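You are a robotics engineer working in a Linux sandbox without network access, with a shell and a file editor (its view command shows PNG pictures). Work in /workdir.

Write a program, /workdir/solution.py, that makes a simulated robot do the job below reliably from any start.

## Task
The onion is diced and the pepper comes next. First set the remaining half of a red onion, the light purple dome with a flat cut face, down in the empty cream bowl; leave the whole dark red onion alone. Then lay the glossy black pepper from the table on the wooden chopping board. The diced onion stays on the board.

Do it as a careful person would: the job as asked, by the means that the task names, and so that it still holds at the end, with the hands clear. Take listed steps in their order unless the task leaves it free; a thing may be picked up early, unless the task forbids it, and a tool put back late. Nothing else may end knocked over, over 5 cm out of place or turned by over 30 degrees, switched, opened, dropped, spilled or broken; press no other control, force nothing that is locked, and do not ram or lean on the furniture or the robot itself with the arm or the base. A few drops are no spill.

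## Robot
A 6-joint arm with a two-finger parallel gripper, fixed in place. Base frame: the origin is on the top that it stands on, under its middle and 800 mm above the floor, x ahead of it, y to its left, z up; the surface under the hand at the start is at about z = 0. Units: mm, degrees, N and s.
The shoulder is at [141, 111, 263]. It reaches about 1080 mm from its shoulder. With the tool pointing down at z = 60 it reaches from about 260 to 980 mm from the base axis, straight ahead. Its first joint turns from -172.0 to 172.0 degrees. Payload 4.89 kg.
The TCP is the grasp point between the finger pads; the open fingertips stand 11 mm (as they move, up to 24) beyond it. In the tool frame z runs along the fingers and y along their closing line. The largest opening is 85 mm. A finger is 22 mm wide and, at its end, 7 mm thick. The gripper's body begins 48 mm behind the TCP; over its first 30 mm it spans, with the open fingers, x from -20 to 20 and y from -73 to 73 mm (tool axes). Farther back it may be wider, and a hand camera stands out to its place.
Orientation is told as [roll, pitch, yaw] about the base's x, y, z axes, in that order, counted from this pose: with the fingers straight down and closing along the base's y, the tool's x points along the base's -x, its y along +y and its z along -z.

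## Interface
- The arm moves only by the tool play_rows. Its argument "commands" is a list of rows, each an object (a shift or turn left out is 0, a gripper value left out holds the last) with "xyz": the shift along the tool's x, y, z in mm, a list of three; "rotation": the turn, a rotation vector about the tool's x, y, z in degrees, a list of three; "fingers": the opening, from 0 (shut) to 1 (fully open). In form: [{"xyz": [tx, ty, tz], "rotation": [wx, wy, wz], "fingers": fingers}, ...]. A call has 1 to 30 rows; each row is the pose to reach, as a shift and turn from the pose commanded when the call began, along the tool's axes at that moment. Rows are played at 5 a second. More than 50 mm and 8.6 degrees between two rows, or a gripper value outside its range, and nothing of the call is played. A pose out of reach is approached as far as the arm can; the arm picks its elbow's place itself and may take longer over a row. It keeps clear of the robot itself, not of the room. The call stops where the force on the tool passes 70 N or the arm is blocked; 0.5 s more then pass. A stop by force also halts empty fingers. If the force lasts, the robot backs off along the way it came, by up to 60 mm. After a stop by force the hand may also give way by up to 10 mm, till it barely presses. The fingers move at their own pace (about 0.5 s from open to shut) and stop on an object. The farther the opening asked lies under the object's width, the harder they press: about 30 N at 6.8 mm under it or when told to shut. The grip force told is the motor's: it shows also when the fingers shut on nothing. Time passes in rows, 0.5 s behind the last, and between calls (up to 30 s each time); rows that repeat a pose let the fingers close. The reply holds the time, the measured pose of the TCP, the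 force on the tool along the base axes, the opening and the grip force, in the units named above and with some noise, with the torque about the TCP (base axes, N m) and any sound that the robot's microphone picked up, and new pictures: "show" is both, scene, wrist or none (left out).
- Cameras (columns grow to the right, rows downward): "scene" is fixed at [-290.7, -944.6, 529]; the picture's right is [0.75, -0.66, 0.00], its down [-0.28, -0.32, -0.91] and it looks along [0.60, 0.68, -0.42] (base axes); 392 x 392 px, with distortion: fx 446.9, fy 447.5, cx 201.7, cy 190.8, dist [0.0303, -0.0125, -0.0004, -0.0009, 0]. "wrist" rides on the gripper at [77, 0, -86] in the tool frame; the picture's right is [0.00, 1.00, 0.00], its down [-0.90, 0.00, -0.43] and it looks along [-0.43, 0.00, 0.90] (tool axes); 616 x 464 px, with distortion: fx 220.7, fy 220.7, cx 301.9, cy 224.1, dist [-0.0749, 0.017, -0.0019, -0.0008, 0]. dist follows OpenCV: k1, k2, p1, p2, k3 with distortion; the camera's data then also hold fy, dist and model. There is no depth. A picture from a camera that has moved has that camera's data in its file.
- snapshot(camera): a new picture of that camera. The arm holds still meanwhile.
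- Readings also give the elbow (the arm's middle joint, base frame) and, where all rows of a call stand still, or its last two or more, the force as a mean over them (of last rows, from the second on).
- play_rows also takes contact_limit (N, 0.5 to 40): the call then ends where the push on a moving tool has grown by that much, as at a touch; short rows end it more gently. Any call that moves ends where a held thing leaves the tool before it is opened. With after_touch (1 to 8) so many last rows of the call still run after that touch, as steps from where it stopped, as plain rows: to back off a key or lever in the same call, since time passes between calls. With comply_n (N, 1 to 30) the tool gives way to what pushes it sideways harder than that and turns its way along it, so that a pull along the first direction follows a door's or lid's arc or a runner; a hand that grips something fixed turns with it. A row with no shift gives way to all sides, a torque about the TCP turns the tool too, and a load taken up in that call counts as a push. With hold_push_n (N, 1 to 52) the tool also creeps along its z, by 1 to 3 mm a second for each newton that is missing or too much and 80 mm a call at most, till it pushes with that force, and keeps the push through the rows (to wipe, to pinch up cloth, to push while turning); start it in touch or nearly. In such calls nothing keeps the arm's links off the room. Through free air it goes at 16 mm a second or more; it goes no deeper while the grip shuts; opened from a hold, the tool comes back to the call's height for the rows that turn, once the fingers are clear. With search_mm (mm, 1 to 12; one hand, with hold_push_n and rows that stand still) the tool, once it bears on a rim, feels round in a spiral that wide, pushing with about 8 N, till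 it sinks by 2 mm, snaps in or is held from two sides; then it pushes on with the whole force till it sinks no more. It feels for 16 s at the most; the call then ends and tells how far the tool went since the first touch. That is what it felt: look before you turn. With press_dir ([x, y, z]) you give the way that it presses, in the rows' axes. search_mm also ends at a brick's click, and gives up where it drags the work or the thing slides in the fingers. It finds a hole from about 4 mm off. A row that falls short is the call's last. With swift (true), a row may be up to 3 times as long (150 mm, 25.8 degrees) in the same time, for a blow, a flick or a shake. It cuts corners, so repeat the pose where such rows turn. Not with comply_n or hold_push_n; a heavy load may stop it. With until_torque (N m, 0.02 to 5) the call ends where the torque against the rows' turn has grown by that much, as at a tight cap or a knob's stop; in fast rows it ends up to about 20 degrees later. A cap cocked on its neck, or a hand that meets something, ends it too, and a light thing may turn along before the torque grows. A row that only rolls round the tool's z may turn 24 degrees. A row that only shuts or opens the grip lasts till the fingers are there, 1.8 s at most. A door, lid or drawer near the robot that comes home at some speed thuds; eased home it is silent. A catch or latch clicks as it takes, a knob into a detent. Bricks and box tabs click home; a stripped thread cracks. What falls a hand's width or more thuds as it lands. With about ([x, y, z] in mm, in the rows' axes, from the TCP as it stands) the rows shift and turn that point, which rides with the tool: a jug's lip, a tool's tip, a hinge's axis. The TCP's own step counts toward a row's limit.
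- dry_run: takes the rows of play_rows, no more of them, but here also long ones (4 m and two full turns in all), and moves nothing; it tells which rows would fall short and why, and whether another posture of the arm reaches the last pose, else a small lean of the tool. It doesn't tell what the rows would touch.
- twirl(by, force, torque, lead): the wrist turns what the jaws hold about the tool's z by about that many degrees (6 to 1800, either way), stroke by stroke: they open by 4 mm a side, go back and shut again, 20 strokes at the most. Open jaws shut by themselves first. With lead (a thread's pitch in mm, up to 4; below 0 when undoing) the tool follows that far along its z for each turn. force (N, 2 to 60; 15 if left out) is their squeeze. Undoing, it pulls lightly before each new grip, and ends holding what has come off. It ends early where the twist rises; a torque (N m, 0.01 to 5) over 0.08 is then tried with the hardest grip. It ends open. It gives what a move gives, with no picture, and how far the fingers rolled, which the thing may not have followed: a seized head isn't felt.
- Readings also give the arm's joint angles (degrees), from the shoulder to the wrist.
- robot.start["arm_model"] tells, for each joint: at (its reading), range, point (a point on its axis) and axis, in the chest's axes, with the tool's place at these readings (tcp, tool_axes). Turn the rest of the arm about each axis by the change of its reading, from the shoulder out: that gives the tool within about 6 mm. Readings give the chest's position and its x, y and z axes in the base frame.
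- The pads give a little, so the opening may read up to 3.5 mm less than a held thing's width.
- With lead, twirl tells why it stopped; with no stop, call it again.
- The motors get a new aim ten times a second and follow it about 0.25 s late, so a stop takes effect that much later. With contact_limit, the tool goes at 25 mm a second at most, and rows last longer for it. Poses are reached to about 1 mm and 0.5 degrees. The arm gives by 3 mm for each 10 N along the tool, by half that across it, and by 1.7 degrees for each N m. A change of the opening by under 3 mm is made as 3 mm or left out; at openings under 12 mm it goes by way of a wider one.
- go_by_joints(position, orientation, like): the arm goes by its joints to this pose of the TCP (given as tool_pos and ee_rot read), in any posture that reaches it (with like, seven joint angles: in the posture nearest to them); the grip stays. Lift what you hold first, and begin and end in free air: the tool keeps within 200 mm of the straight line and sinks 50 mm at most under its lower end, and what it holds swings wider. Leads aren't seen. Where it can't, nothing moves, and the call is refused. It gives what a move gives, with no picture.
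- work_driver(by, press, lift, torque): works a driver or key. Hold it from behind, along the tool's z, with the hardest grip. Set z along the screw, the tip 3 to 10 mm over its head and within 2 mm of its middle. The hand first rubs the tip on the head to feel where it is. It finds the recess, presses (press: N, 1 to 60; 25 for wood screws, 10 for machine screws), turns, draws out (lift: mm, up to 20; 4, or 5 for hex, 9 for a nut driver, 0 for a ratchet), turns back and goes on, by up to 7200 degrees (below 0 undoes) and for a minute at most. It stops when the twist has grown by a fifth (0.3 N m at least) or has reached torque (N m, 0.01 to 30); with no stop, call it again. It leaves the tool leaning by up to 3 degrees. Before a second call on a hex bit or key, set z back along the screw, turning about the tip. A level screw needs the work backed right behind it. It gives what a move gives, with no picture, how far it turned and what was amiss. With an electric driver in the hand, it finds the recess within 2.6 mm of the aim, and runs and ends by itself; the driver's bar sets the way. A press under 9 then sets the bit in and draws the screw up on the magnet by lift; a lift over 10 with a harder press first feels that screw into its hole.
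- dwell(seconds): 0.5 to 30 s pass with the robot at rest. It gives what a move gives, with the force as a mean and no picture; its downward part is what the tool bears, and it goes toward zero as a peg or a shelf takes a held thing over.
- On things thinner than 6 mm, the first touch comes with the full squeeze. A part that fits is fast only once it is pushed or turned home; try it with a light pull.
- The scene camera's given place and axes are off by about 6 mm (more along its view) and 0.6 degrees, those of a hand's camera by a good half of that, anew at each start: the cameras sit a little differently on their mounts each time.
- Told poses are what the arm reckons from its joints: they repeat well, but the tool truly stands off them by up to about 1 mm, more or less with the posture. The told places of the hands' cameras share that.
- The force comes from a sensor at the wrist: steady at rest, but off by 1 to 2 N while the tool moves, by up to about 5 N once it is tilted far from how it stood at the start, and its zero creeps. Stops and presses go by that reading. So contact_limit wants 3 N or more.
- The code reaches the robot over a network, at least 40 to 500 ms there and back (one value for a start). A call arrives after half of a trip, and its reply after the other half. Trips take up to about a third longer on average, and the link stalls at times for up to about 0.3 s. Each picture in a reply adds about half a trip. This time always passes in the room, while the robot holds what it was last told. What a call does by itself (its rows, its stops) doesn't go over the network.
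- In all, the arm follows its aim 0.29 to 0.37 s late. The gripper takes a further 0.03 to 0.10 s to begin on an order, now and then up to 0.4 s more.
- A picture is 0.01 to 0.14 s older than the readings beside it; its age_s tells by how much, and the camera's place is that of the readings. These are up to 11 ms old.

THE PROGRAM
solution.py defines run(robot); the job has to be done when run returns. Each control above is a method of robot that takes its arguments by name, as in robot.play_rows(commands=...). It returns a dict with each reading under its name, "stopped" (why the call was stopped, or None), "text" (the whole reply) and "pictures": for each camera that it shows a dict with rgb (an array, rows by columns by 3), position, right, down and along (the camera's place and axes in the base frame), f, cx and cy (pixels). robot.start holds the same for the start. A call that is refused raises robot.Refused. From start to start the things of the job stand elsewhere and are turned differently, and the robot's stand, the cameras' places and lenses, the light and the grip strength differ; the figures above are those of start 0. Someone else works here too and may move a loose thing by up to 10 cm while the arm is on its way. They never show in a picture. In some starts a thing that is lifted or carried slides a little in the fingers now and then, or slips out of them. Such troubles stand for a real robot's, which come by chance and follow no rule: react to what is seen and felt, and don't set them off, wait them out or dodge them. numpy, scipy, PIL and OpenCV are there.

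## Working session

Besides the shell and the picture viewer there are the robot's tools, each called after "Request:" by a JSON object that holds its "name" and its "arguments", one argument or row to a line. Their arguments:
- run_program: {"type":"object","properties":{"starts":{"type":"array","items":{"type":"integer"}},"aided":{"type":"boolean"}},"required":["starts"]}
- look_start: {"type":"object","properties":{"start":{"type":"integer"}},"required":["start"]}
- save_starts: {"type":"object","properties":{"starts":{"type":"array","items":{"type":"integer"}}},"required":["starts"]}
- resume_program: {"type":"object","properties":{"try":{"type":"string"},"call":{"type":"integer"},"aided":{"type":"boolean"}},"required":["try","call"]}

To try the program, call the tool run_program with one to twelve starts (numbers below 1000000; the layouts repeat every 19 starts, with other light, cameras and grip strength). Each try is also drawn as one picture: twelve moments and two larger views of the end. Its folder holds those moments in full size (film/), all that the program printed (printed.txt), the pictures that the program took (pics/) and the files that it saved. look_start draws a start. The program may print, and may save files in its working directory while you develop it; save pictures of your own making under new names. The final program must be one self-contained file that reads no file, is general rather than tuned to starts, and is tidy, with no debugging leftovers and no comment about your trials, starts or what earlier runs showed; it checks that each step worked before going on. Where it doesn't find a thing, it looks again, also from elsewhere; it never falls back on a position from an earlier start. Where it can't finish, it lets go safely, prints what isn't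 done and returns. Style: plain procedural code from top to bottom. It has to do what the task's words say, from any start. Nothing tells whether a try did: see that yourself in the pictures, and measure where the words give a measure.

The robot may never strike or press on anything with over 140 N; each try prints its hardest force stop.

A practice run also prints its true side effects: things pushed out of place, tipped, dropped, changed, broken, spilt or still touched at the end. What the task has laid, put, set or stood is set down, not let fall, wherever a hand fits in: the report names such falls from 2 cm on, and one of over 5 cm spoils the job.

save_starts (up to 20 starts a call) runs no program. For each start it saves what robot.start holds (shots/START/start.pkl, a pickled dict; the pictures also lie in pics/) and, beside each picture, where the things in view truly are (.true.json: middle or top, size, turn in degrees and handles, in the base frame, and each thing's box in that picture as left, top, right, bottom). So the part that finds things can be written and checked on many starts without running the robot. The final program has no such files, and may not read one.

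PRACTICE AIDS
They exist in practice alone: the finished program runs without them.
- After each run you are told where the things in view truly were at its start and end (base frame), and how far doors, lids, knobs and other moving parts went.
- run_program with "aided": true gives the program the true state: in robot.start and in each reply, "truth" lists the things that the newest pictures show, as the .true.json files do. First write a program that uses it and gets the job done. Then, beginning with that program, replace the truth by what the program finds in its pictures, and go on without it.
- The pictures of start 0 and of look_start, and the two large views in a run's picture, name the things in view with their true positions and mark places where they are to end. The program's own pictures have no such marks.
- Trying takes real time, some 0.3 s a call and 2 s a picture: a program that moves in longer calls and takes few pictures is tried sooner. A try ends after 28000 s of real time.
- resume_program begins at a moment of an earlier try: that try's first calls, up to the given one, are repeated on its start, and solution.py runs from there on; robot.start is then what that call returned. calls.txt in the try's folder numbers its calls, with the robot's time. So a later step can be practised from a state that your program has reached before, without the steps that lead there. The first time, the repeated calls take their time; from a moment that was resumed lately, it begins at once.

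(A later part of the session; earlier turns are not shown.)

```bash
cd /workdir; cat dev/p2_act.py; cat dev/p3_dbg.py; cat dev/p4_drop.py; cat dev/mk.sh; ls runs
```

```text
# ---------------------------------------------------------------- moving

def tool_place():
    return np.array(STATE["reading"]["tool_pos"], float)


def tool_axes():
    return Rotation.from_euler("xyz", STATE["reading"]["ee_rot"], degrees=True).as_matrix() @ TOOL_DOWN


def axes_for(direction, twist, lean):
    """The tool's axes when it is twisted about itself and its fingers lean out along a direction."""
    return Rotation.from_euler("zyz", [twist, -lean, direction], degrees=True).as_matrix() @ TOOL_DOWN


def tool_polar():
    """The tool's radius, direction and height from the base, and its twist and lean."""
    place = tool_place()
    local = Rotation.from_euler("z", -azimuth(place), degrees=True).as_matrix() @ tool_axes() @ TOOL_DOWN
    twist, lean = azimuth([local[1, 1], local[1, 0]]), azimuth([local[2, 2], -local[0, 2]])
    return np.array([np.hypot(*place[:2]), azimuth(place), place[2], twist, lean])


def tool_yaw():
    return tool_polar()[[1, 3]].sum()


def in_reach(point, lean):
    """Whether upper arm and forearm span the way to the wrist without being stretched straight."""
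    cos, sin = unit(lean)
    out = np.sqrt(max(distance(point, (60, 0)) ** 2 - 138 ** 2, 0)) - 242 * sin - 100 * cos
    return np.hypot(out, point[2] + 242 * cos - 100 * sin - 263) < 803


def lean_for(point):
    return next((lean for lean in range(45) if in_reach(point, lean)), 45)


def fingertip(opening):
    """How far the fingertips stand beyond the TCP; they swing forward as they close."""
    return np.sqrt(57 ** 2 - (opening / 2 - 5.5) ** 2) - 32.4


def play(robot, rows, **options):
    """Plays rows and tells whether all of them ran. Notices the loss of a held thing."""
    reading = STATE["reading"] = robot.play_rows(commands=rows, **options)
    if STATE["holding"] and (reading["grasp_force"] < 2.5 or "left the tool" in (reading["stopped"] or "")):
        thing, STATE["holding"] = STATE["holding"], None
        STATE["lost_at"] = tool_place()[:2]
        raise Setback(f"the {thing} slipped out of the fingers")
    return reading["stopped"] is None


def glide(robot, point, yaw, lean, step, **options):
    """Moves on an arc round the base and tells whether it got there."""
    twist = np.clip(wrap(yaw - azimuth(point)), -MAX_TWIST, MAX_TWIST)
    goal = np.array([np.hypot(*point[:2]), azimuth(point), point[2], twist, lean])
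    while True:
        start, place, axes = tool_polar(), tool_place(), tool_axes()
        change = goal - start
        length = np.linalg.norm([change[0], change[2], max(start[0], goal[0]) * np.radians(change[1])])
        turn = np.hypot(change[1] + change[3], abs(change[4]) + np.radians(abs(change[1])) * max(start[4], lean))
        count = int(np.ceil(max(1, length / step, turn / 7.5)))
        rows = []
        for k in range(1, min(count, 22) + 1):
            radius, direction, z, twist_k, lean_k = start + change * k / count
            rotation = Rotation.from_matrix(axes.T @ axes_for(direction, twist_k, lean_k))
            rows.append({"xyz": (axes.T @ (np.append(radius * unit(direction), z) - place)).tolist(),
                         "rotation": rotation.as_rotvec(degrees=True).tolist()})
        if not play(robot, rows + rows[-1:], **options):
            return False
        if count <= 22:
            return True


def move(robot, point, yaw, lean=None, step=40.0):
    point = np.array(point, float)
    if not glide(robot, point, yaw, lean_for(point) if lean is None else lean, step):
        raise Setback(f"the arm {STATE['reading']['stopped']}")


def rise(robot, height):
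    """Draws the hand back along its fingers, up to this height at least."""
    place, along = tool_place(), tool_axes()[:, 2]
    if place[2] < height - 5:
        point = place + along * (height - place[2]) / along[2]
        move(robot, point, tool_yaw(), max(tool_polar()[4], lean_for(point)), 25.0)


def travel(robot, point, yaw, lean):
    """Goes to a point; a long way is taken above the things on the table."""
    if distance(point, tool_place()) > 170:
        height = CARRY_HEIGHT if STATE["holding"] else TRAVEL_HEIGHT
        rise(robot, height)
        if point[2] < height - 5:
            move(robot, [point[0], point[1], height], yaw)
    move(robot, point, yaw, lean)


def feel_down(robot, point, yaw, lean):
    """Goes slowly to a point and tells whether it touched first. A touch counts once it repeats."""
    for _ in range(5):
        before = tool_place()[2]
        if glide(robot, np.array(point, float), yaw, lean, 10.0, contact_limit=TOUCH_FORCE):
            return False
        if before - tool_place()[2] < 2:
            break
    return True


def set_opening(robot, opening):
    STATE["asked"] = min(opening, FULL_OPENING)
    play(robot, [{"fingers": STATE["asked"] / FULL_OPENING}] * 2)


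def squeeze(robot, narrowest):
    """Closes by small steps till the grip is firm but gentle; tells whether it is so, on a wide thing."""
    while STATE["reading"]["opening"] > narrowest:
        force, opening = STATE["reading"]["grasp_force"], STATE["reading"]["opening"]
        if force > GRIP_FORCE - 4 or opening - STATE["asked"] > 6.8:
            return True
        set_opening(robot, STATE["asked"] - np.clip((GRIP_FORCE - force) / 2.6, 3.1, 5.0))
    return False


def let_go(robot, margin):
    """Opens a little and draws the hand out. Fingers that spread against something come up first."""
    STATE["holding"] = None
    wanted = min(STATE["reading"]["opening"] + margin, FULL_OPENING)
    for _ in range(4):
        set_opening(robot, wanted)
        if STATE["reading"]["opening"] > wanted - 2.5:
            break
        set_opening(robot, STATE["reading"]["opening"] - 1)
        rise(robot, tool_place()[2] + 6)
    rise(robot, CARRY_HEIGHT)
    set_opening(robot, FULL_OPENING)


# ---------------------------------------------------------------- looking

def look(robot):
    picture = dict(robot.snapshot(camera="wrist")["pictures"]["wrist"], holding=STATE["holding"])
    picture["position"] = np.array(picture["position"]) - tool_axes()[:, :2] @ STATE["camera_error"]
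    return picture


def look_at(robot, xy, away, yaw=None, ahead=0.0):
    """Takes a picture from this far above a place, which lies a little ahead of the camera if asked."""
    yaw = azimuth(xy) if yaw is None else yaw
    for lean in range(45):
        axes = axes_for(azimuth(xy), yaw - azimuth(xy), lean)
        point = np.append(xy, 0.0) - axes @ (CAMERA + [-ahead, 0.0, away])
        if in_reach(point, lean):
            break
    travel(robot, point, yaw, lean)
    return look(robot)


def find(robot, see, near, close=CLOSE_VIEW):
    """Looks near a place, then all over the table, and confirms what it sees from right above it."""
    stations = [500 * unit(a) for a in range(-100, 101, 50)] + [820 * unit(a) for a in range(-80, 61, 35)]
    stations.sort(key=lambda station: distance(station, near))
    for station in [near] + stations:
        station = station * np.clip(np.hypot(*station), 450, 950) / np.hypot(*station)
        found = see(look_at(robot, station, WIDE_VIEW, ahead=50), station, 450)
        if found:
            picture = look_at(robot, found["xy"], close, ahead=0.1 * close)
            found = see(picture, found["xy"], 180)
            if found:
                return dict(found, picture=picture)
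    return None


# ---------------------------------------------------------------- picking up

def take(robot, thing, widths):
    """Closes on the thing between the fingers, lifts it and checks that it came along."""
    set_opening(robot, min(widths[1], FULL_OPENING - 4))
    if not squeeze(robot, widths[0]):
        raise Setback(f"the fingers did not get a good hold of the {thing}")
    STATE["holding"], STATE["taken_at"] = thing, (tool_place(), tool_yaw(), tool_polar()[4])
    rise(robot, CARRY_HEIGHT)
    squeeze(robot, widths[0] - 6)


def study_onion(robot, xy):
    """Measures the onion half from above. Views with the hand turned round show the camera's own error."""
    onion = measure_onion(look_at(robot, xy, 220), xy)
    twist = wrap(onion["angle"] - azimuth(xy), 180)
    yaw = azimuth(xy) + twist
    first = measure_onion(look_at(robot, onion["xy"], onion["floor"] + 200, yaw), onion["xy"])
    if STATE["camera_error"].any():
        return first
    near_axes, other_yaw = tool_axes()[:2, :2], azimuth(xy) + np.clip(wrap(twist + 180), -140, 140)
    other = measure_onion(look_at(robot, first["xy"], first["floor"] + 200, other_yaw), first["xy"], [first["angle"]])
    other_axes = tool_axes()[:2, :2]
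    onion = measure_onion(look_at(robot, first["xy"], first["floor"] + 200, yaw), first["xy"], [first["angle"]])
    if distance(onion["xy"], first["xy"]) > 3:
        raise Setback("the onion half has been moved")
    STATE["camera_error"] = np.linalg.solve(near_axes - other_axes, onion["xy"] - other["xy"])
    onion["xy"] = onion["xy"] - near_axes @ STATE["camera_error"]
    return onion


def pick_onion(robot, xy):
    """Takes the dome low down by its narrow way, with the fingertips just clear of what it lies on."""
    onion = study_onion(robot, xy)
    yaw = azimuth(onion["xy"]) + wrap(onion["angle"] - azimuth(onion["xy"]), 180)
    grasp = np.append(onion["xy"], onion["floor"] + 15)
    lean = lean_for(grasp)
    along = axes_for(azimuth(grasp), 0, lean)[:, 2]
    move(robot, grasp - 62 * along, yaw, lean)
    if distance(measure_onion(look(robot), onion["xy"], [onion["angle"]])["xy"], onion["xy"]) > 5:
        raise Setback("the onion half has been moved")
    feel_down(robot, grasp + 25 * along, yaw, lean)
    if tool_place()[2] > grasp[2] + 16:
        raise Setback("a finger met something beside the onion half")
    floor = BOARD_HEIGHT if tool_place()[2] > BOARD_HEIGHT + 7 else 0.0
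    back = max(fingertip(70) - fingertip(FULL_OPENING), floor + ONION_GRASP - tool_place()[2])
    move(robot, tool_place() - back * along, yaw, lean)
    take(robot, "onion", (63, 78))


def pick_pepper(robot, pepper, board, turn):
    """Takes the pepper across its thick end; returns the angle from the hand's yaw to its tip."""
    floor = BOARD_HEIGHT if on_board(board, pepper["xy"]) > 0 else 0.0
    yaw = azimuth(pepper["xy"]) + wrap(pepper["angle"] - azimuth(pepper["xy"]), 180) + turn
    pepper = see_pepper(look_at(robot, pepper["xy"], CLOSE_VIEW, yaw), pepper["xy"], 160, floor)
    if pepper is None:
        raise Setback("the pepper is not where it was")
    yaw += wrap(pepper["angle"] - yaw, 180)
    places = [pepper["xy"] + shift * unit(pepper["angle"]) for shift in (0, -4, 4, -8, 8)]
    off_edge = (xy for xy in places if on_board(board, xy + turned(JAWS, yaw)).max() < -4)
    grasp = np.append(next(off_edge, pepper["xy"]), floor + PEPPER_GRASP)
    lean = lean_for(grasp)
    along = axes_for(azimuth(grasp), 0, lean)[:, 2]
    move(robot, grasp - 130 * along, yaw, lean)
    if glide(robot, grasp - 70 * along, yaw, lean, 10.0, contact_limit=2 * TOUCH_FORCE):
        again = see_pepper(look(robot), pepper["xy"], 160, floor)
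        if again is None or distance(again["xy"], pepper["xy"]) > 16:
            raise Setback("the pepper has been moved")
    if feel_down(robot, grasp, yaw, lean):
        if tool_place()[2] > grasp[2] + 22:
            STATE["blocked"] += 1
            raise Setback("the hand met something beside the pepper")
        move(robot, tool_place() - 9 * along, yaw, lean)
    take(robot, "pepper", (44, 70))
    return pepper["angle"] - tool_yaw()


# ---------------------------------------------------------------- setting down

def set_in_bowl(robot, bowl, board):
    """Carries the onion round the dice, follows the bowl with the camera and opens at its bottom."""
    for corner in way_round(board, tool_place()[:2], bowl["xy"]):
        move(robot, np.append(corner, CARRY_HEIGHT), azimuth(corner))
        squeeze(robot, 58)
    heights = [CARRY_HEIGHT + 25, 118.0]
    for _ in range(ATTEMPTS):
        yaw = azimuth(bowl["xy"])
        point = np.append(bowl["xy"], heights[0])
        travel(robot, point, yaw, lean_for(point))
        squeeze(robot, 58)
        seen = see_bowl(look(robot), bowl["xy"], 220) or find(robot, see_bowl, bowl["xy"], 330)
        if seen is None:
            break
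        steady = distance(seen["xy"], point) < 12
        bowl.update(seen)
        if steady and len(heights) > 1:
            heights.pop(0)
        elif steady:
            lean = lean_for(np.append(bowl["xy"], 60))
            move(robot, np.append(bowl["xy"], 108), yaw)
            feel_down(robot, np.append(bowl["xy"], BOWL_DEEPEST + 0.3 * lean), yaw, lean)
            if tool_place()[2] < 58 + 0.4 * lean:
                let_go(robot, 6.5)
                return bowl["xy"]
            rise(robot, CARRY_HEIGHT)
        else:
            heights = [CARRY_HEIGHT + 25, 118.0]
    raise Setback("the onion half could not be set into the bowl")


def lay_on_board(robot, board, spots, tip):
    """Lays the held pepper on the roomiest spot that the wrist can turn to."""
    spots = [spot for spot in spots if abs(wrap(spot["angle"] - tip - azimuth(spot["xy"]))) < MAX_TWIST - 10]
    twist = tool_polar()[3]
    spot = max(spots, key=lambda s: s["room"] - 0.015 * abs(wrap(s["angle"] - tip - azimuth(s["xy"])) - twist))
    xy, yaw = spot["xy"], spot["angle"] - tip
    move(robot, np.append(xy, CARRY_HEIGHT), yaw)
    squeeze(robot, 40)
    if match_board(look(robot), board["xy"], 12, [board["angle"]])["fit"] < 0.5:
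        moved = find(robot, see_board, board["xy"], WIDE_VIEW)
        if moved is None:
            raise Setback("the board is not where it was")
        turn = wrap(moved["angle"] - board["angle"], 180)
        xy, yaw = moved["xy"] + turned(xy - board["xy"], turn), yaw + turn
        move(robot, np.append(xy, CARRY_HEIGHT), yaw)
    lean = lean_for(np.append(xy, 60))
    move(robot, np.append(xy, BOARD_HEIGHT + 80), yaw)
    if not feel_down(robot, np.append(xy, BOARD_HEIGHT + 10), yaw, lean):
        raise Setback("the pepper did not come to rest on the board")
    let_go(robot, 18)
    return xy


def recover(robot):
    """Puts a thing that is still held back where it was taken, and draws the open hand away."""
    try:
        if STATE["holding"]:
            place, yaw, lean = STATE["taken_at"]
            rise(robot, CARRY_HEIGHT)
            move(robot, np.append(place[:2], CARRY_HEIGHT), yaw)
            feel_down(robot, place - [0, 0, 15], yaw, lean)
            let_go(robot, 12)
    except (Setback, robot.Refused) as reason:
        print(f"While putting it back: {reason}.")
    if not STATE["holding"]:
        if STATE["asked"] < FULL_OPENING:
            set_opening(robot, STATE["reading"]["opening"] + 15)
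        play(robot, [{"xyz": [0.0, 0.0, -20.0 * k]} for k in range(1, 2 + int(max(0, 120 - tool_place()[2]) / 20))])
        set_opening(robot, FULL_OPENING)


# ---------------------------------------------------------------- the job

def onion_into_bowl(robot, board):
    near, bowl_near, set_down = board["xy"], 1.5 * board["xy"], False
    for attempts_left in range(ATTEMPTS, -1, -1):
        try:
            bowl = find(robot, see_bowl, bowl_near)
            if not bowl:
                return False
            bowl_near = bowl["xy"]
            if bowl["filled"] > 0.12 and (set_down or attempts_left < 3):
                return True
            onion = find(robot, see_onion, STATE.pop("lost_at", near))
            if not onion:
                return False
            near = onion["xy"]
            if attempts_left:
                set_down = False
                pick_onion(robot, near)
                bowl_near = near = set_in_bowl(robot, bowl, board)
                set_down = True
        except (Setback, robot.Refused) as reason:
            print(f"Looking again: {reason}.")
            recover(robot)
    return False


def pepper_onto_board(robot, near):
    board_near, set_down = near, False
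    for attempts_left in range(ATTEMPTS, -1, -1):
        try:
            board = find(robot, see_board, board_near, WIDE_VIEW)
            if not board:
                return False
            board_near = board["xy"]
            pepper = find(robot, see_pepper, STATE.pop("lost_at", near))
            if not pepper:
                return False
            near = pepper["xy"]
            body = near + turned(pepper["outline"][:-1], pepper["angle"])
            if on_board(board, body).min() > 0 and (set_down or attempts_left < 3):
                return True
            if attempts_left:
                set_down = False
                spots = free_spots(board, pepper["outline"])
                tip = pick_pepper(robot, pepper, board, 180 * (STATE["blocked"] % 2))
                near, set_down = lay_on_board(robot, board, spots, tip), True
        except (Setback, robot.Refused) as reason:
            print(f"Looking again: {reason}.")
            recover(robot)
    return False


def run(robot):
    STATE.clear()
    STATE.update(reading=robot.start, holding=None, asked=FULL_OPENING, camera_error=np.zeros(2), blocked=0)
    board = find(robot, see_board, tool_place()[:2], WIDE_VIEW)
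    if not board or not onion_into_bowl(robot, board):
        print("Not done: the onion half is not in the bowl, and the pepper is not on the board.")
    elif not pepper_onto_board(robot, board["xy"]):
        print("Not done: the pepper is not on the board.")
    else:
        print("Done: the onion half is in the bowl and the pepper lies on the board.")
    recover(robot)


# ---- development tracing
import pickle as _pk
_LOG = []; _T = open("trace.txt", "w")
def _f(v):
    if isinstance(v, dict): return "{" + " ".join(f"{k}={_f(x)}" for k, x in v.items() if k not in ("score","outline","picture")) + "}" if "rgb" not in v else f"pic{v.get('n')}"
    if isinstance(v, (list, tuple, np.ndarray, range)): return "[" + " ".join(_f(x) for x in list(v)[:4]) + "]"
    if isinstance(v, (float, np.floating)): return f"{v:.2f}" if abs(v) < 3 else f"{v:.1f}"
    if callable(v): return getattr(v, "__name__", "")
    return str(v) if isinstance(v, (int, str, bool, np.integer, type(None))) else ""
def _trace(name):
    fn = globals()[name]
    def w(*a, **k):
        try: out = fn(*a, **k)
        except Exception as e:
            print(name, _f([x for x in a if x is not _R]), "RAISED", e, file=_T, flush=True); raise
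        r = STATE["reading"]
        if name == "look":
            out["n"] = len(_LOG); _LOG.append(dict(pic=out, pose=(tool_place(), tool_axes()), opening=r["opening"], clock=r["clock"])); return out
        tail = f'| t{r["clock"]:.0f} {_f(r["tool_pos"])} w{r["opening"]} g{r["grasp_force"]} F{_f(r["contact_force"])}' if a[0] is _R else ""
        print(name, _f([x for x in a if x is not _R][:1 if name == "free_spots" else 9]), "->", _f(out if name != "free_spots" else max(out, key=lambda s: s["room"])), tail, file=_T, flush=True)
        return out
    w.__name__ = name
    globals()[name] = w
for _n in "look see_onion see_bowl see_pepper match_board measure_onion free_spots study_onion feel_down squeeze let_go recover take".split(): _trace(_n)
_run = run
def run(robot):
    global _R
    _R = robot
    try: _run(robot)
    finally:
        print("camera_error", STATE["camera_error"], file=_T, flush=True); _pk.dump(_LOG, open("log2.pkl", "wb"))

# ---- development: forced drops
_set_in_bowl, _lay_on_board = set_in_bowl, lay_on_board
_DROPPED = set()
def _drop(robot, thing, at, heading):
    _DROPPED.add(thing)
    start = at - 60 * unit(heading)
    move(robot, np.append(start, CARRY_HEIGHT), tool_yaw())
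    rows = [{"xyz": (tool_axes().T @ np.append(20 * k * unit(heading), 0)).tolist()} for k in range(1, 6)]
    rows[2]["fingers"] = 1.0; STATE["asked"] = 85.0
    print("drop", thing, at.round(), file=_T, flush=True)
    play(robot, rows); play(robot, [{}])
def _pick(options):
    import time
    return options[int(abs(_R.start["tool_pos"][0]) * 10 + abs(_R.start["tool_pos"][1]) * 10) % len(options)]
def set_in_bowl(robot, bowl, board):
    if "onion" not in _DROPPED and ONION_AT:
        kind, d = _pick(ONION_AT)
        if kind == "edge": _drop(robot, "onion", board["xy"] + [-155 - d, 100], 180)
        else: _drop(robot, "onion", bowl["xy"] - d * unit(azimuth(bowl["xy"])), azimuth(bowl["xy"]))
    return _set_in_bowl(robot, bowl, board)
def lay_on_board(robot, board, spots, tip):
    if "pepper" not in _DROPPED and PEPPER_AT: _drop(robot, "pepper", board["xy"] + [-100, -174 + _pick(PEPPER_AT)], 90)
    return _lay_on_board(robot, board, spots, tip)
cd /workdir; if [ "$1" = final ]; then cat dev/p1_see.py dev/p2_act.py > solution.py; else cat dev/p1_see.py dev/p2_act.py dev/p3_dbg.py > solution.py; fi; python3 -m py_compile solution.py
002_start6
003_start6
004_start19
004_start20
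004_start21
004_start22
004_start23
004_start24
004_start26
004_start27
004_start28
004_start29
005_start20
006_start20
007_start19
007_start20
008_start21
008_start22
008_start23
008_start24
008_start25
008_start26
008_start27
008_start28
008_start29
011_start24
011_start30
011_start31
011_start32
011_start33
011_start34
011_start35
011_start36
011_start37
012_start33
012_start34
013_start40
013_start43
013_start47
014_start41
014_start45
014_start49
```

```bash
cd /workdir; sh dev/mk.sh; cut -c1-210 runs/014_start41/trace.txt | head -70; cat runs/014_start41/printed.txt; cat dev/showlog.py; ls runs/014_start45 runs/014_start45/film
```

```text
match_board [pic0 [151.8 -493.4] 450 [0 2 4 6]] -> {xy=[503.8 -353.4] angle=178 fit=1.00 share=0.75} 
match_board [pic1 [503.8 -353.4] 180 [0 2 4 6]] -> {xy=[505.8 -355.4] angle=178 fit=1.00 share=0.97} 
see_bowl [pic2 [758.7 -533.1] 450] -> {xy=[902.7 -224.1] angle=0 fit=0.89 share=1.00 filled=0.00} 
see_bowl [pic3 [902.7 -224.1] 180] -> {xy=[902.7 -225.6] angle=0 fit=1.00 share=1.00 filled=0.00} 
see_onion [pic4 [505.8 -355.4] 450] -> {xy=[445.8 -391.4] angle=0 fit=1.06 share=1.00} 
see_onion [pic5 [445.8 -391.4] 180] -> {xy=[445.8 -389.9] angle=0 fit=1.08 share=1.00} 
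see_onion [pic6 [445.8 -389.9] 160] -> {xy=[446.3 -389.4] angle=0 fit=1.09 share=1.00} 
measure_onion [pic6 [445.8 -389.9]] -> {xy=[443.4 -396.7] floor=24.5 angle=50} 
see_onion [pic7 [443.4 -396.7] 160] -> {xy=[451.4 -387.2] angle=0 fit=1.06 share=1.00} 
measure_onion [pic7 [443.4 -396.7]] -> {xy=[450.7 -394.6] floor=24.4 angle=50} 
see_onion [pic8 [450.7 -394.6] 160] -> {xy=[448.2 -398.6] angle=0 fit=1.07 share=1.00} 
measure_onion [pic8 [450.7 -394.6] [50]] -> {xy=[445.8 -404.2] floor=25.3 angle=50} 
see_onion [pic9 [450.7 -394.6] 160] -> {xy=[451.2 -386.6] angle=0 fit=1.04 share=1.00} 
measure_onion [pic9 [450.7 -394.6] [50]] -> {xy=[450.9 -394.6] floor=24.7 angle=50} 
study_onion [[445.8 -389.9]] -> {xy=[448.3 -399.4] floor=24.7 angle=50} | t41 [400.6 -454.0 138.7] w85.3 g0.1 F[0.20 0.40 -0.30]
see_onion [pic10 [448.3 -399.4] 160] -> {xy=[442.8 -394.4] angle=0 fit=1.10 share=1.00} 
measure_onion [pic10 [448.3 -399.4] [50]] -> {xy=[449.4 -398.4] floor=23.6 angle=50} 
feel_down [[448.3 -399.4 14.7] -130.0 0] -> True | t48 [448.6 -399.4 29.1] w85.3 g0.1 F[0.50 0.30 0.70]
squeeze [63] -> True | t54 [448.5 -399.1 36.1] w74.2 g17.2 F[0.20 0.00 0.70]
take [onion [63 78]] RAISED the onion slipped out of the fingers
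recover [] -> None | t58 [448.1 -398.8 147.6] w83.5 g0.1 F[-0.10 0.00 -0.70]
see_bowl [pic11 [902.7 -225.6] 450] -> {xy=[908.7 -228.6] angle=0 fit=0.97 share=1.00 filled=0.00} 
see_bowl [pic12 [908.7 -228.6] 180] -> {xy=[907.2 -225.6] angle=0 fit=1.00 share=1.00 filled=0.00} 
see_onion [pic13 [448.1 -398.6] 450] -> {xy=[454.1 -395.6] angle=0 fit=1.00 share=1.00} 
see_onion [pic14 [454.1 -395.6] 180] -> {xy=[451.1 -392.6] angle=0 fit=1.08 share=1.00} 
see_onion [pic15 [451.1 -392.6] 160] -> {xy=[451.6 -392.1] angle=0 fit=1.08 share=1.00} 
measure_onion [pic15 [451.1 -392.6]] -> {xy=[450.8 -399.4] floor=24.9 angle=50} 
see_onion [pic16 [450.8 -399.4] 160] -> {xy=[451.3 -391.4] angle=0 fit=1.06 share=1.00} 
measure_onion [pic16 [450.8 -399.4]] -> {xy=[450.4 -397.8] floor=28.0 angle=220} 
study_onion [[451.1 -392.6]] -> {xy=[450.4 -397.8] floor=28.0 angle=220} | t80 [401.9 -458.5 138.7] w83.5 g0.0 F[-0.20 0.20 -0.60]
see_onion [pic17 [450.4 -397.8] 160] -> {xy=[423.9 -455.8] angle=0 fit=1.10 share=1.00} 
measure_onion [pic17 [450.4 -397.8] [220]] -> {xy=[420.9 -456.2] floor=23.0 angle=220} 
recover [] -> None | t90 [450.7 -397.9 125.4] w83.5 g0.0 F[0.00 0.10 -0.80]
see_bowl [pic18 [907.2 -225.6] 450] -> {xy=[907.2 -228.6] angle=0 fit=0.97 share=1.00 filled=0.00} 
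see_bowl [pic19 [907.2 -228.6] 180] -> {xy=[907.2 -225.6] angle=0 fit=1.00 share=1.00 filled=0.00} 
see_onion [pic20 [451.1 -392.6] 450] -> {xy=[424.1 -455.6] angle=0 fit=1.10 share=1.00} 
see_onion [pic21 [424.1 -455.6] 180] -> {xy=[422.6 -455.6] angle=0 fit=1.10 share=1.00} 
see_onion [pic22 [422.6 -455.6] 160] -> {xy=[423.1 -452.1] angle=0 fit=1.10 share=1.00} 
measure_onion [pic22 [422.6 -455.6]] -> {xy=[423.1 -457.8] floor=24.1 angle=50} 
see_onion [pic23 [423.1 -457.8] 160] -> {xy=[425.1 -452.8] angle=0 fit=1.10 share=1.00} 
measure_onion [pic23 [423.1 -457.8]] -> {xy=[423.2 -458.0] floor=23.7 angle=50} 
study_onion [[422.6 -455.6]] -> {xy=[423.2 -458.0] floor=23.7 angle=50} | t111 [373.6 -516.3 138.3] w83.5 g0.1 F[0.80 0.20 -0.10]
see_onion [pic24 [423.2 -458.0] 160] -> {xy=[425.2 -457.5] angle=0 fit=1.10 share=1.00} 
measure_onion [pic24 [423.2 -458.0] [50]] -> {xy=[424.5 -456.9] floor=23.0 angle=50} 
feel_down [[423.2 -458.0 13.7] -130.0 0] -> True | t118 [423.2 -458.4 29.6] w83.9 g0.2 F[0.00 -0.30 1.40]
squeeze [63] -> True | t124 [423.4 -458.2 36.3] w73.4 g14.3 F[0.00 0.40 1.20]
take [onion [63 78]] RAISED the onion slipped out of the fingers
recover [] -> None | t129 [422.9 -457.8 152.7] w83.5 g0.0 F[0.30 -0.40 0.30]
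see_bowl [pic25 [907.2 -225.6] 450] -> {xy=[907.2 -228.6] angle=0 fit=0.97 share=1.00 filled=0.00} 
see_bowl [pic26 [907.2 -228.6] 180] -> {xy=[907.2 -227.1] angle=0 fit=1.00 share=1.00 filled=0.00} 
see_onion [pic27 [423.1 -457.8] 450] -> {xy=[423.1 -460.8] angle=0 fit=1.10 share=1.00} 
see_onion [pic28 [423.1 -460.8] 180] -> {xy=[421.6 -459.3] angle=0 fit=1.10 share=1.00} 
see_onion [pic29 [421.6 -459.3] 160] -> {xy=[423.6 -457.3] angle=0 fit=1.10 share=1.00} 
measure_onion [pic29 [421.6 -459.3]] -> {xy=[421.8 -461.9] floor=24.2 angle=60} 
see_onion [pic30 [421.8 -461.9] 160] -> {xy=[423.8 -456.9] angle=0 fit=1.10 share=1.00} 
measure_onion [pic30 [421.8 -461.9]] -> {xy=[422.0 -462.0] floor=23.6 angle=60} 
study_onion [[421.6 -459.3]] -> {xy=[422.0 -462.0] floor=23.6 angle=60} | t150 [382.9 -528.5 138.4] w83.5 g0.2 F[0.60 0.50 -0.30]
see_onion [pic31 [422.0 -462.0] 160] -> {xy=[424.0 -461.5] angle=0 fit=1.10 share=1.00} 
measure_onion [pic31 [422.0 -462.0] [60]] -> {xy=[422.6 -460.7] floor=23.0 angle=60} 
feel_down [[422.0 -462.0 13.6] -120.0 0] -> True | t158 [422.4 -462.6 29.7] w83.9 g0.2 F[-0.20 0.60 2.10]
squeeze [63] -> True | t163 [421.8 -462.0 36.6] w74.5 g17.3 F[0.00 1.10 2.70]
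take [onion [63 78]] RAISED the onion slipped out of the fingers
recover [] -> None | t168 [421.3 -461.5 154.2] w83.9 g0.2 F[0.40 0.20 -0.20]
see_bowl [pic32 [907.2 -227.1] 450] -> {xy=[907.2 -227.1] angle=0 fit=0.96 share=1.00 filled=0.00} 
see_bowl [pic33 [907.2 -227.1] 180] -> {xy=[907.2 -225.6] angle=0 fit=1.00 share=1.00 filled=0.00} 
see_onion [pic34 [421.5 -461.7] 450] -> {xy=[415.5 -479.7] angle=0 fit=1.10 share=1.00} 
see_onion [pic35 [415.5 -479.7] 180] -> {xy=[412.5 -482.7] angle=0 fit=1.10 share=1.00} 
see_onion [pic36 [412.5 -482.7] 160] -> {xy=[413.0 -476.2] angle=0 fit=1.10 share=1.00} 
measure_onion [pic36 [412.5 -482.7]] -> {xy=[414.5 -481.9] floor=24.5 angle=70} 
see_onion [pic37 [414.5 -481.9] 160] -> {xy=[416.5 -476.9] angle=0 fit=1.10 share=1.00} 
Looking again: the onion slipped out of the fingers.
Looking again: the onion half has been moved.
Looking again: the onion slipped out of the fingers.
Looking again: the onion slipped out of the fingers.
Looking again: the onion slipped out of the fingers.
Looking again: the onion slipped out of the fingers.
Looking again: the onion slipped out of the fingers.
Looking again: the onion slipped out of the fingers.
Not done: the onion half is not in the bowl, and the pepper is not on the board.
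import sys, pickle, numpy as np, cv2
out = sys.argv[1]; scale = float(sys.argv[2]); ims = []
for a in sys.argv[3:]:
    run, ns = a.split(":")
    L = pickle.load(open(f"runs/{run}/log2.pkl", "rb"))
    for n in ns.split(","):
        im = cv2.resize(L[int(n)]["pic"]["rgb"][..., ::-1].copy(), None, fx=scale, fy=scale, interpolation=cv2.INTER_AREA)
        cv2.putText(im, f"{run[4:]}:{n}", (4, 14), 0, 0.5, (0, 255, 255), 1); ims.append(im)
c = min(3, len(ims))
while len(ims) % c: ims.append(0 * ims[0])
cv2.imwrite(out, np.vstack([np.hstack(ims[i:i + c]) for i in range(0, len(ims), c)]))
runs/014_start45:
calls.txt
film
film.png
log2.pkl
pics
printed.txt
solution.py
trace.txt

runs/014_start45/film:
00_0s.png
01_22s.png
02_36s.png
03_57s.png
04_78s.png
05_98s.png
06_113s.png
07_137s.png
08_162s.png
09_193s.png
10_216s.png
11_261s.png
```

```bash
cd /workdir; grep -E "^(feel_down|squeeze|take|drop|study|let_go)" runs/014_start41/trace.txt | cut -c1-170; sed -n 1,60p runs/014_start41/calls.txt | cut -c1-200
```

```text
study_onion [[445.8 -389.9]] -> {xy=[448.3 -399.4] floor=24.7 angle=50} | t41 [400.6 -454.0 138.7] w85.3 g0.1 F[0.20 0.40 -0.30]
feel_down [[448.3 -399.4 14.7] -130.0 0] -> True | t48 [448.6 -399.4 29.1] w85.3 g0.1 F[0.50 0.30 0.70]
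squeeze [63] -> True | t54 [448.5 -399.1 36.1] w74.2 g17.2 F[0.20 0.00 0.70]
take [onion [63 78]] RAISED the onion slipped out of the fingers
study_onion [[451.1 -392.6]] -> {xy=[450.4 -397.8] floor=28.0 angle=220} | t80 [401.9 -458.5 138.7] w83.5 g0.0 F[-0.20 0.20 -0.60]
study_onion [[422.6 -455.6]] -> {xy=[423.2 -458.0] floor=23.7 angle=50} | t111 [373.6 -516.3 138.3] w83.5 g0.1 F[0.80 0.20 -0.10]
feel_down [[423.2 -458.0 13.7] -130.0 0] -> True | t118 [423.2 -458.4 29.6] w83.9 g0.2 F[0.00 -0.30 1.40]
squeeze [63] -> True | t124 [423.4 -458.2 36.3] w73.4 g14.3 F[0.00 0.40 1.20]
take [onion [63 78]] RAISED the onion slipped out of the fingers
study_onion [[421.6 -459.3]] -> {xy=[422.0 -462.0] floor=23.6 angle=60} | t150 [382.9 -528.5 138.4] w83.5 g0.2 F[0.60 0.50 -0.30]
feel_down [[422.0 -462.0 13.6] -120.0 0] -> True | t158 [422.4 -462.6 29.7] w83.9 g0.2 F[-0.20 0.60 2.10]
squeeze [63] -> True | t163 [421.8 -462.0 36.6] w74.5 g17.3 F[0.00 1.10 2.70]
take [onion [63 78]] RAISED the onion slipped out of the fingers
study_onion [[412.5 -482.7]] -> {xy=[414.7 -481.8] floor=24.3 angle=70} | t189 [388.3 -553.6 139.0] w83.9 g0.1 F[0.30 0.20 0.40]
feel_down [[414.7 -481.8 14.3] -110.0 0] -> True | t197 [415.2 -482.2 29.7] w84.2 g0.0 F[-0.30 0.50 2.30]
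squeeze [63] -> True | t202 [415.4 -481.8 37.0] w74.5 g18.2 F[1.00 0.20 2.60]
squeeze [57] -> True | t204 [415.3 -481.4 133.7] w74.2 g16.7 F[0.20 0.40 -1.70]
take [onion [63 78]] -> None | t204 [415.3 -481.4 133.7] w74.2 g16.7 F[0.20 0.40 -1.70]
drop onion [ 351. -255.]
study_onion [[348.2 -258.4]] -> {xy=[348.6 -262.5] floor=19.5 angle=260} | t231 [335.0 -337.8 134.7] w85.3 g0.0 F[0.50 0.60 0.20]
feel_down [[348.6 -262.5 9.5] -100.0 0] -> True | t239 [349.0 -262.5 28.7] w85.3 g0.1 F[-0.30 0.00 2.00]
squeeze [63] -> True | t244 [348.3 -262.4 36.4] w75.2 g16.4 F[-0.20 0.60 1.30]
take [onion [63 78]] RAISED the onion slipped out of the fingers
study_onion [[347.8 -244.7]] -> {xy=[351.8 -248.7] floor=20.2 angle=270} | t270 [352.0 -326.3 133.6] w85.3 g0.1 F[0.40 0.60 0.30]
feel_down [[351.8 -248.7 10.2] -90.0 0] -> True | t277 [352.1 -248.2 28.9] w85.3 g0.1 F[0.20 0.80 2.10]
squeeze [63] -> True | t283 [351.6 -248.7 36.9] w73.4 g16.4 F[-0.20 1.50 4.0]
squeeze [57] -> True | t286 [351.5 -248.0 134.4] w71.6 g20.0 F[-0.20 0.50 -1.10]
take [onion [63 78]] -> None | t286 [351.5 -248.0 134.4] w71.6 g20.0 F[-0.20 0.50 -1.10]
squeeze [58] -> True | t289 [343.9 -242.9 134.6] w71.6 g19.9 F[-0.10 0.30 -0.80]
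study_onion [[414.2 -47.2]] -> {xy=[421.4 -49.3] floor=7.3 angle=170} | t312 [497.1 -63.1 122.0] w85.3 g0.1 F[-0.10 0.50 0.30]
feel_down [[421.4 -49.3 -2.72] -10.0 0] -> True | t320 [422.3 -49.1 11.1] w85.3 g0.7 F[0.00 -0.40 2.00]
squeeze [63] -> True | t326 [421.4 -49.9 18.2] w71.3 g18.5 F[-0.60 0.70 0.70]
take [onion [63 78]] RAISED the onion slipped out of the fingers
1 2.9 s play_rows
2 3.0 s snapshot
3 6.5 s play_rows
4 6.6 s snapshot
5 9.1 s play_rows
6 9.3 s snapshot
7 12.3 s play_rows
8 13.5 s play_rows
9 13.6 s snapshot
10 15.1 s play_rows
11 18.7 s play_rows
12 18.8 s snapshot
13 20.9 s play_rows
14 21.0 s snapshot
15 22.5 s play_rows
16 22.7 s snapshot
17 26.5 s play_rows
18 26.7 s snapshot
19 32.5 s play_rows
20 34.1 s play_rows
21 34.2 s snapshot
22 39.7 s play_rows
23 41.3 s play_rows
24 41.4 s snapshot
25 43.1 s play_rows
26 43.2 s snapshot
27 47.3 s play_rows
28 48.3 s play_rows
29 49.5 s play_rows
30 50.9 s play_rows
31 52.2 s play_rows
32 53.6 s play_rows
33 55.0 s play_rows
34 56.3 s play_rows
35 57.3 s play_rows
36 58.4 s play_rows
37 60.2 s play_rows
38 64.4 s play_rows
39 64.5 s snapshot
40 66.6 s play_rows
41 66.7 s snapshot
42 68.2 s play_rows
43 72.2 s play_rows
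44 72.3 s snapshot
45 74.4 s play_rows
46 74.5 s snapshot
47 76.0 s play_rows
48 76.2 s snapshot
49 80.0 s play_rows
50 80.1 s snapshot
51 86.0 s play_rows
52 87.1 s play_rows
53 87.2 s snapshot
54 88.3 s play_rows
55 89.5 s play_rows
56 91.5 s play_rows
57 95.2 s play_rows
58 95.4 s snapshot
59 97.4 s play_rows
60 97.6 s snapshot
```

```bash
cd /workdir; for r in runs/008* runs/011* runs/012* runs/013* runs/014*; do echo $r; grep -E "^(squeeze \[63\]|take \[onion)" $r/trace.txt | cut -c1-110; done; python3 dev/showlog.py /tmp/a.png 0.8 014_start45:35,36,37 014_start41:7,10,24
```

```text
runs/008_start21
squeeze [63] -> True | t49 [498.6 -448.9 34.8] w74.3 g17.9 F[-0.10 0.20 2.50]
take [onion [63 78]] -> None | t51 [498.3 -448.2 134.4] w73.9 g17.5 F[0.20 -0.40 -1.90]
runs/008_start22
squeeze [63] -> True | t80 [411.3 -452.2 34.4] w71.3 g14.6 F[0.00 0.00 0.40]
take [onion [63 78]] -> None | t84 [411.7 -452.3 134.4] w70.5 g19.7 F[-0.40 0.30 -2.60]
runs/008_start23
squeeze [63] -> True | t71 [449.8 -398.9 33.7] w71.3 g14.3 F[0.70 -0.40 0.10]
take [onion [63 78]] -> None | t73 [449.4 -398.3 134.7] w71.3 g14.1 F[0.40 0.30 -1.60]
runs/008_start24
squeeze [63] -> True | t53 [548.7 -348.5 34.6] w73.5 g18.3 F[0.00 0.70 1.50]
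take [onion [63 78]] -> None | t55 [548.3 -348.8 134.3] w73.5 g18.6 F[-0.10 0.60 -1.50]
runs/008_start25
squeeze [63] -> True | t56 [498.9 -448.9 35.0] w70.7 g19.5 F[-0.20 -1.10 2.70]
take [onion [63 78]] -> None | t57 [498.9 -447.9 134.1] w70.7 g19.5 F[-0.10 -0.60 -1.50]
runs/008_start26
squeeze [63] -> True | t67 [412.0 -502.2 34.8] w71.6 g15.6 F[0.10 0.20 1.00]
take [onion [63 78]] -> None | t69 [411.7 -501.4 134.8] w71.6 g15.3 F[0.00 -0.50 -0.90]
runs/008_start27
squeeze [63] -> True | t88 [447.0 -445.4 40.5] w73.2 g18.0 F[-1.10 0.90 3.6]
take [onion [63 78]] -> None | t90 [447.6 -445.5 133.9] w73.2 g18.0 F[-0.10 -0.50 -1.80]
runs/008_start28
squeeze [63] -> True | t60 [472.4 -444.7 34.7] w74.4 g14.5 F[-0.40 -0.60 1.60]
take [onion [63 78]] -> None | t62 [471.6 -444.7 134.7] w74.4 g14.7 F[0.10 -0.20 -1.60]
runs/008_start29
squeeze [63] -> True | t85 [634.8 0.90 34.7] w72.4 g16.2 F[-0.40 0.50 2.70]
take [onion [63 78]] -> None | t87 [634.1 1.00 134.1] w72.4 g15.7 F[-0.10 0.40 -1.20]
runs/011_start24
squeeze [63] -> True | t54 [548.7 -349.1 39.3] w73.5 g18.2 F[0.30 0.20 0.80]
take [onion [63 78]] -> None | t56 [548.4 -348.5 134.1] w73.5 g17.6 F[0.40 0.00 -1.70]
runs/011_start30
squeeze [63] -> True | t78 [548.3 -349.0 39.4] w73.2 g18.9 F[-0.80 0.50 2.20]
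take [onion [63 78]] -> None | t80 [548.2 -349.1 134.2] w73.2 g18.5 F[0.10 -0.20 -2.10]
runs/011_start31
squeeze [63] -> True | t55 [448.7 -448.7 39.7] w73.6 g19.2 F[0.50 -0.80 3.1]
take [onion [63 78]] -> None | t57 [448.3 -448.1 133.6] w73.6 g18.9 F[-0.60 -0.50 -1.40]
runs/011_start32
squeeze [63] -> True | t75 [399.3 -448.2 39.2] w71.2 g14.7 F[-0.40 0.60 2.20]
take [onion [63 78]] -> None | t77 [399.2 -447.6 134.0] w71.2 g14.1 F[-0.10 0.10 -1.90]
runs/011_start33
squeeze [63] -> True | t46 [399.3 -398.2 39.3] w74.0 g15.3 F[0.00 0.00 3.4]
take [onion [63 78]] -> None | t48 [399.0 -398.6 134.3] w74.0 g14.6 F[-0.10 0.00 -1.20]
squeeze [63] -> True | t82 [694.0 -374.6 20.1] w76.0 g16.5 F[0.30 0.40 2.90]
take [onion [63 78]] -> None | t86 [693.2 -375.7 134.6] w74.0 g18.9 F[0.80 -0.20 -1.00]
runs/011_start34
squeeze [63] -> True | t67 [449.0 -399.2 39.0] w70.6 g20.3 F[-0.60 -0.50 3.0]
take [onion [63 78]] -> None | t70 [449.0 -398.7 134.3] w69.5 g17.6 F[0.90 0.10 -0.90]
squeeze [63] -> True | t114 [717.2 -310.4 21.4] w69.5 g17.3 F[1.10 0.30 2.00]
take [onion [63 78]] -> None | t116 [716.9 -310.2 134.0] w69.5 g16.7 F[0.70 -1.10 -1.90]
runs/011_start35
squeeze [63] -> True | t58 [498.7 -398.6 39.0] w73.1 g19.1 F[0.00 0.30 0.90]
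take [onion [63 78]] -> None | t60 [498.3 -397.9 134.2] w73.1 g18.9 F[0.20 0.70 -1.30]
runs/011_start36
squeeze [63] -> True | t88 [368.5 -447.5 38.9] w72.0 g14.5 F[0.10 -0.10 0.30]
take [onion [63 78]] -> None | t92 [367.5 -447.4 134.0] w70.8 g21.1 F[-0.10 0.20 -1.80]
runs/011_start37
squeeze [63] -> True | t62 [349.3 -449.0 39.1] w73.6 g18.4 F[-0.30 0.30 3.6]
take [onion [63 78]] -> None | t64 [348.8 -447.5 133.6] w73.3 g18.5 F[0.70 -0.10 -1.40]
runs/012_start33
squeeze [63] -> True | t76 [367.6 -422.2 34.7] w72.0 g18.3 F[0.80 -1.10 2.00]
take [onion [63 78]] -> None | t78 [367.1 -421.7 134.7] w72.0 g17.6 F[0.20 -0.20 -1.00]
runs/012_start34
squeeze [63] -> True | t101 [423.9 -466.2 35.2] w73.1 g17.7 F[0.00 -0.50 1.00]
take [onion [63 78]] -> None | t103 [424.5 -465.2 134.0] w73.1 g17.5 F[0.70 -1.20 -1.10]
runs/013_start40
squeeze [63] -> True | t54 [497.6 -449.2 36.5] w74.9 g14.9 F[-0.60 0.50 2.30]
take [onion [63 78]] -> None | t57 [497.7 -449.2 135.0] w73.6 g22.5 F[0.10 0.50 -1.90]
squeeze [63] -> True | t98 [615.0 -280.9 42.7] w73.6 g14.8 F[-0.20 0.90 2.00]
take [onion [63 78]] -> None | t100 [614.9 -280.6 133.9] w73.6 g14.3 F[0.10 0.40 -2.10]
runs/013_start43
squeeze [63] -> True | t49 [548.8 -349.2 37.4] w73.3 g18.1 F[-1.00 0.70 3.4]
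take [onion [63 78]] -> None | t51 [548.2 -348.5 133.7] w73.3 g17.6 F[0.10 0.20 -2.00]
squeeze [63] -> True | t87 [714.8 -275.5 44.0] w72.3 g17.3 F[-0.20 0.60 3.1]
take [onion [63 78]] -> None | t88 [714.2 -275.3 134.0] w72.3 g17.4 F[-0.20 -0.10 -2.00]
runs/013_start47
squeeze [63] -> True | t53 [470.2 -397.3 36.8] w74.4 g18.8 F[0.50 0.50 2.50]
take [onion [63 78]] -> None | t54 [469.6 -397.0 134.5] w74.0 g18.2 F[0.20 0.70 -1.30]
squeeze [63] -> True | t91 [634.6 -240.3 45.1] w72.5 g18.4 F[0.50 0.30 1.30]
take [onion [63 78]] -> None | t92 [633.4 -240.6 135.0] w72.5 g18.2 F[-0.30 0.20 -1.50]
runs/014_start41
squeeze [63] -> True | t54 [448.5 -399.1 36.1] w74.2 g17.2 F[0.20 0.00 0.70]
take [onion [63 78]] RAISED the onion slipped out of the fingers
squeeze [63] -> True | t124 [423.4 -458.2 36.3] w73.4 g14.3 F[0.00 0.40 1.20]
take [onion [63 78]] RAISED the onion slipped out of the fingers
squeeze [63] -> True | t163 [421.8 -462.0 36.6] w74.5 g17.3 F[0.00 1.10 2.70]
take [onion [63 78]] RAISED the onion slipped out of the fingers
squeeze [63] -> True | t202 [415.4 -481.8 37.0] w74.5 g18.2 F[1.00 0.20 2.60]
take [onion [63 78]] -> None | t204 [415.3 -481.4 133.7] w74.2 g16.7 F[0.20 0.40 -1.70]
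squeeze [63] -> True | t244 [348.3 -262.4 36.4] w75.2 g16.4 F[-0.20 0.60 1.30]
take [onion [63 78]] RAISED the onion slipped out of the fingers
squeeze [63] -> True | t283 [351.6 -248.7 36.9] w73.4 g16.4 F[-0.20 1.50 4.0]
take [onion [63 78]] -> None | t286 [351.5 -248.0 134.4] w71.6 g20.0 F[-0.20 0.50 -1.10]
squeeze [63] -> True | t326 [421.4 -49.9 18.2] w71.3 g18.5 F[-0.60 0.70 0.70]
take [onion [63 78]] RAISED the onion slipped out of the fingers
runs/014_start45
squeeze [63] -> True | t58 [448.9 -447.8 36.5] w73.6 g15.8 F[0.30 0.50 1.70]
take [onion [63 78]] RAISED the onion slipped out of the fingers
squeeze [63] -> True | t99 [447.0 -457.2 36.4] w74.3 g14.8 F[0.70 0.40 1.30]
take [onion [63 78]] -> None | t101 [446.8 -456.7 134.6] w74.3 g15.0 F[0.50 0.30 -1.70]
squeeze [63] -> True | t142 [344.9 -302.5 36.2] w74.8 g15.8 F[0.80 0.80 0.60]
take [onion [63 78]] RAISED the onion slipped out of the fingers
squeeze [63] -> True | t182 [354.0 -276.9 36.8] w73.6 g14.1 F[0.40 0.70 1.20]
take [onion [63 78]] -> None | t184 [353.3 -277.1 134.4] w73.6 g14.4 F[0.60 0.50 -1.00]
runs/014_start49
squeeze [63] -> True | t56 [549.7 -349.3 36.6] w74.8 g14.4 F[-0.20 0.10 2.80]
take [onion [63 78]] -> None | t59 [549.3 -348.8 133.9] w74.0 g19.6 F[-0.30 -0.20 -1.90]
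squeeze [63] -> True | t104 [440.0 -202.0 36.4] w74.8 g20.0 F[-0.90 0.20 0.80]
take [onion [63 78]] -> None | t105 [439.5 -201.6 134.9] w74.8 g19.9 F[-0.10 0.10 -1.30]
```

View /tmp/a.png

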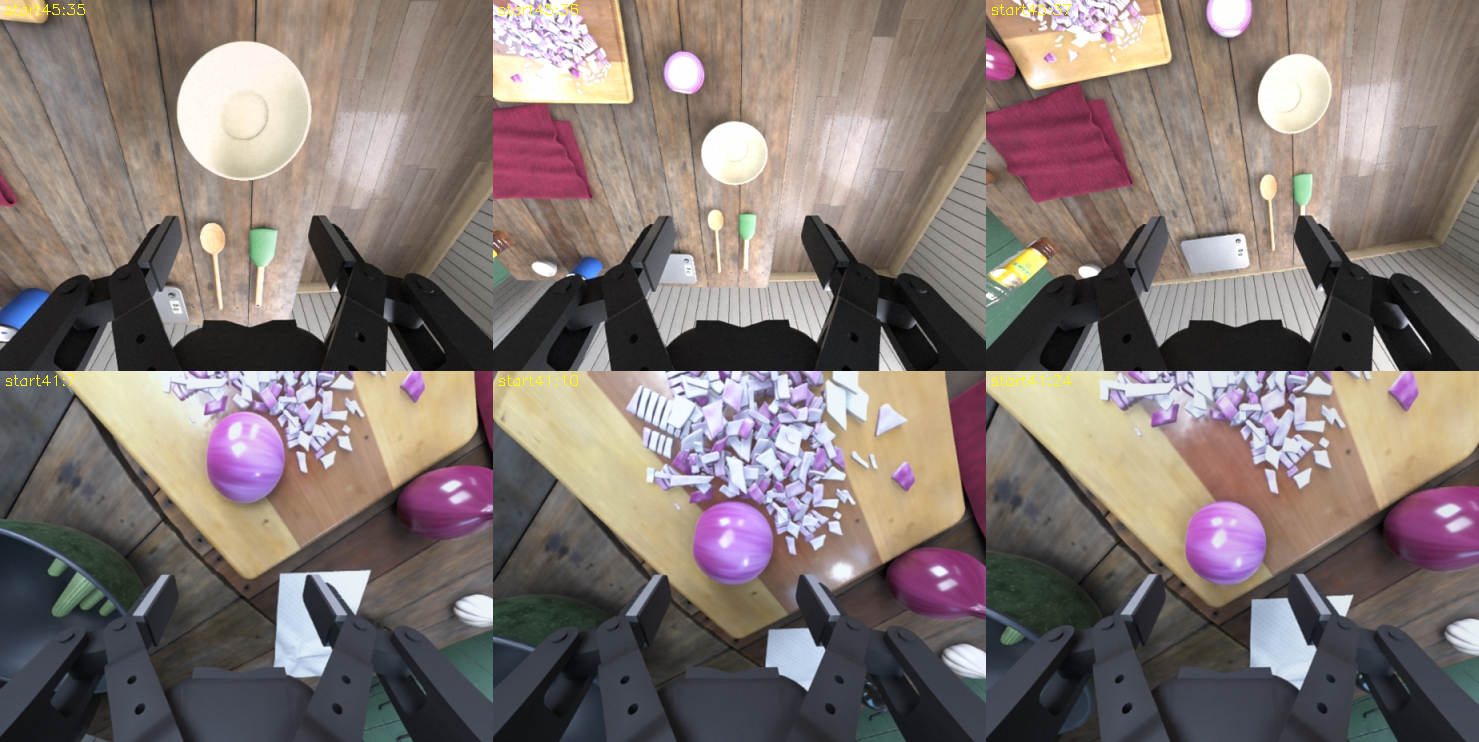

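```bash
cd /workdir; diff <(sed -n '/^# -* moving/,/^# -* looking/p' runs/011_start30/solution.py) <(sed -n '/^# -* moving/,/^# -* looking/p' runs/014_start41/solution.py); diff <(sed -n '/^def take/,/^def study/p' runs/011_start30/solution.py) <(sed -n '/^def take/,/^def study/p' runs/014_start41/solution.py); ls runs/014_start41/film; cat dev/logs.py | head -30
```

```text
00_0s.png
01_19s.png
02_47s.png
03_67s.png
04_91s.png
05_111s.png
06_138s.png
07_166s.png
08_208s.png
09_244s.png
10_307s.png
11_350s.png
import glob, pickle, json, re, numpy as np
TRUTH = {}
for s in range(19):
    T = {}
    for f in glob.glob(f"shots/{s}/**/*.true.json", recursive=True):
        d = json.load(open(f)); d = d if isinstance(d, list) else d.get("things", d)
        for t in d: T[t["name"]] = t
    TRUTH[s] = {k: (np.array((T[n].get("centre") or T[n].get("top"))[:2]), T[n]["yaw"]) for k, n in dict(onion="onion half", bowl="cereal bowl", pepper="poblano pepper", board="chopping board").items()}
def logs(pattern="runs/*/log2.pkl"):
    """Yields every logged picture with the stage of the job it was taken in."""
    for f in sorted(glob.glob(pattern)):
        run = f.split("/")[1]; start = int(run.split("start")[1]); L = pickle.load(open(f, "rb"))
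        stage = {}; cur = 0; calls = {}
        for line in open(f.replace("log2.pkl", "trace.txt")):
            if line.startswith("take [onion"): cur = 1
            if line.startswith("let_go") and cur in (1, 3): cur += 1
            if line.startswith("take [pepper"): cur = 3
            m = re.search(r"pic(\d+)", line)
            if m: stage[int(m[1])] = cur; calls.setdefault(int(m[1]), []).append(line.strip())
        for n, e in enumerate(L):
            yield dict(e, id=f"{run}:{n}", stage=stage.get(n), calls=calls.get(n, []), truth=TRUTH[start % 19], start=start)
```

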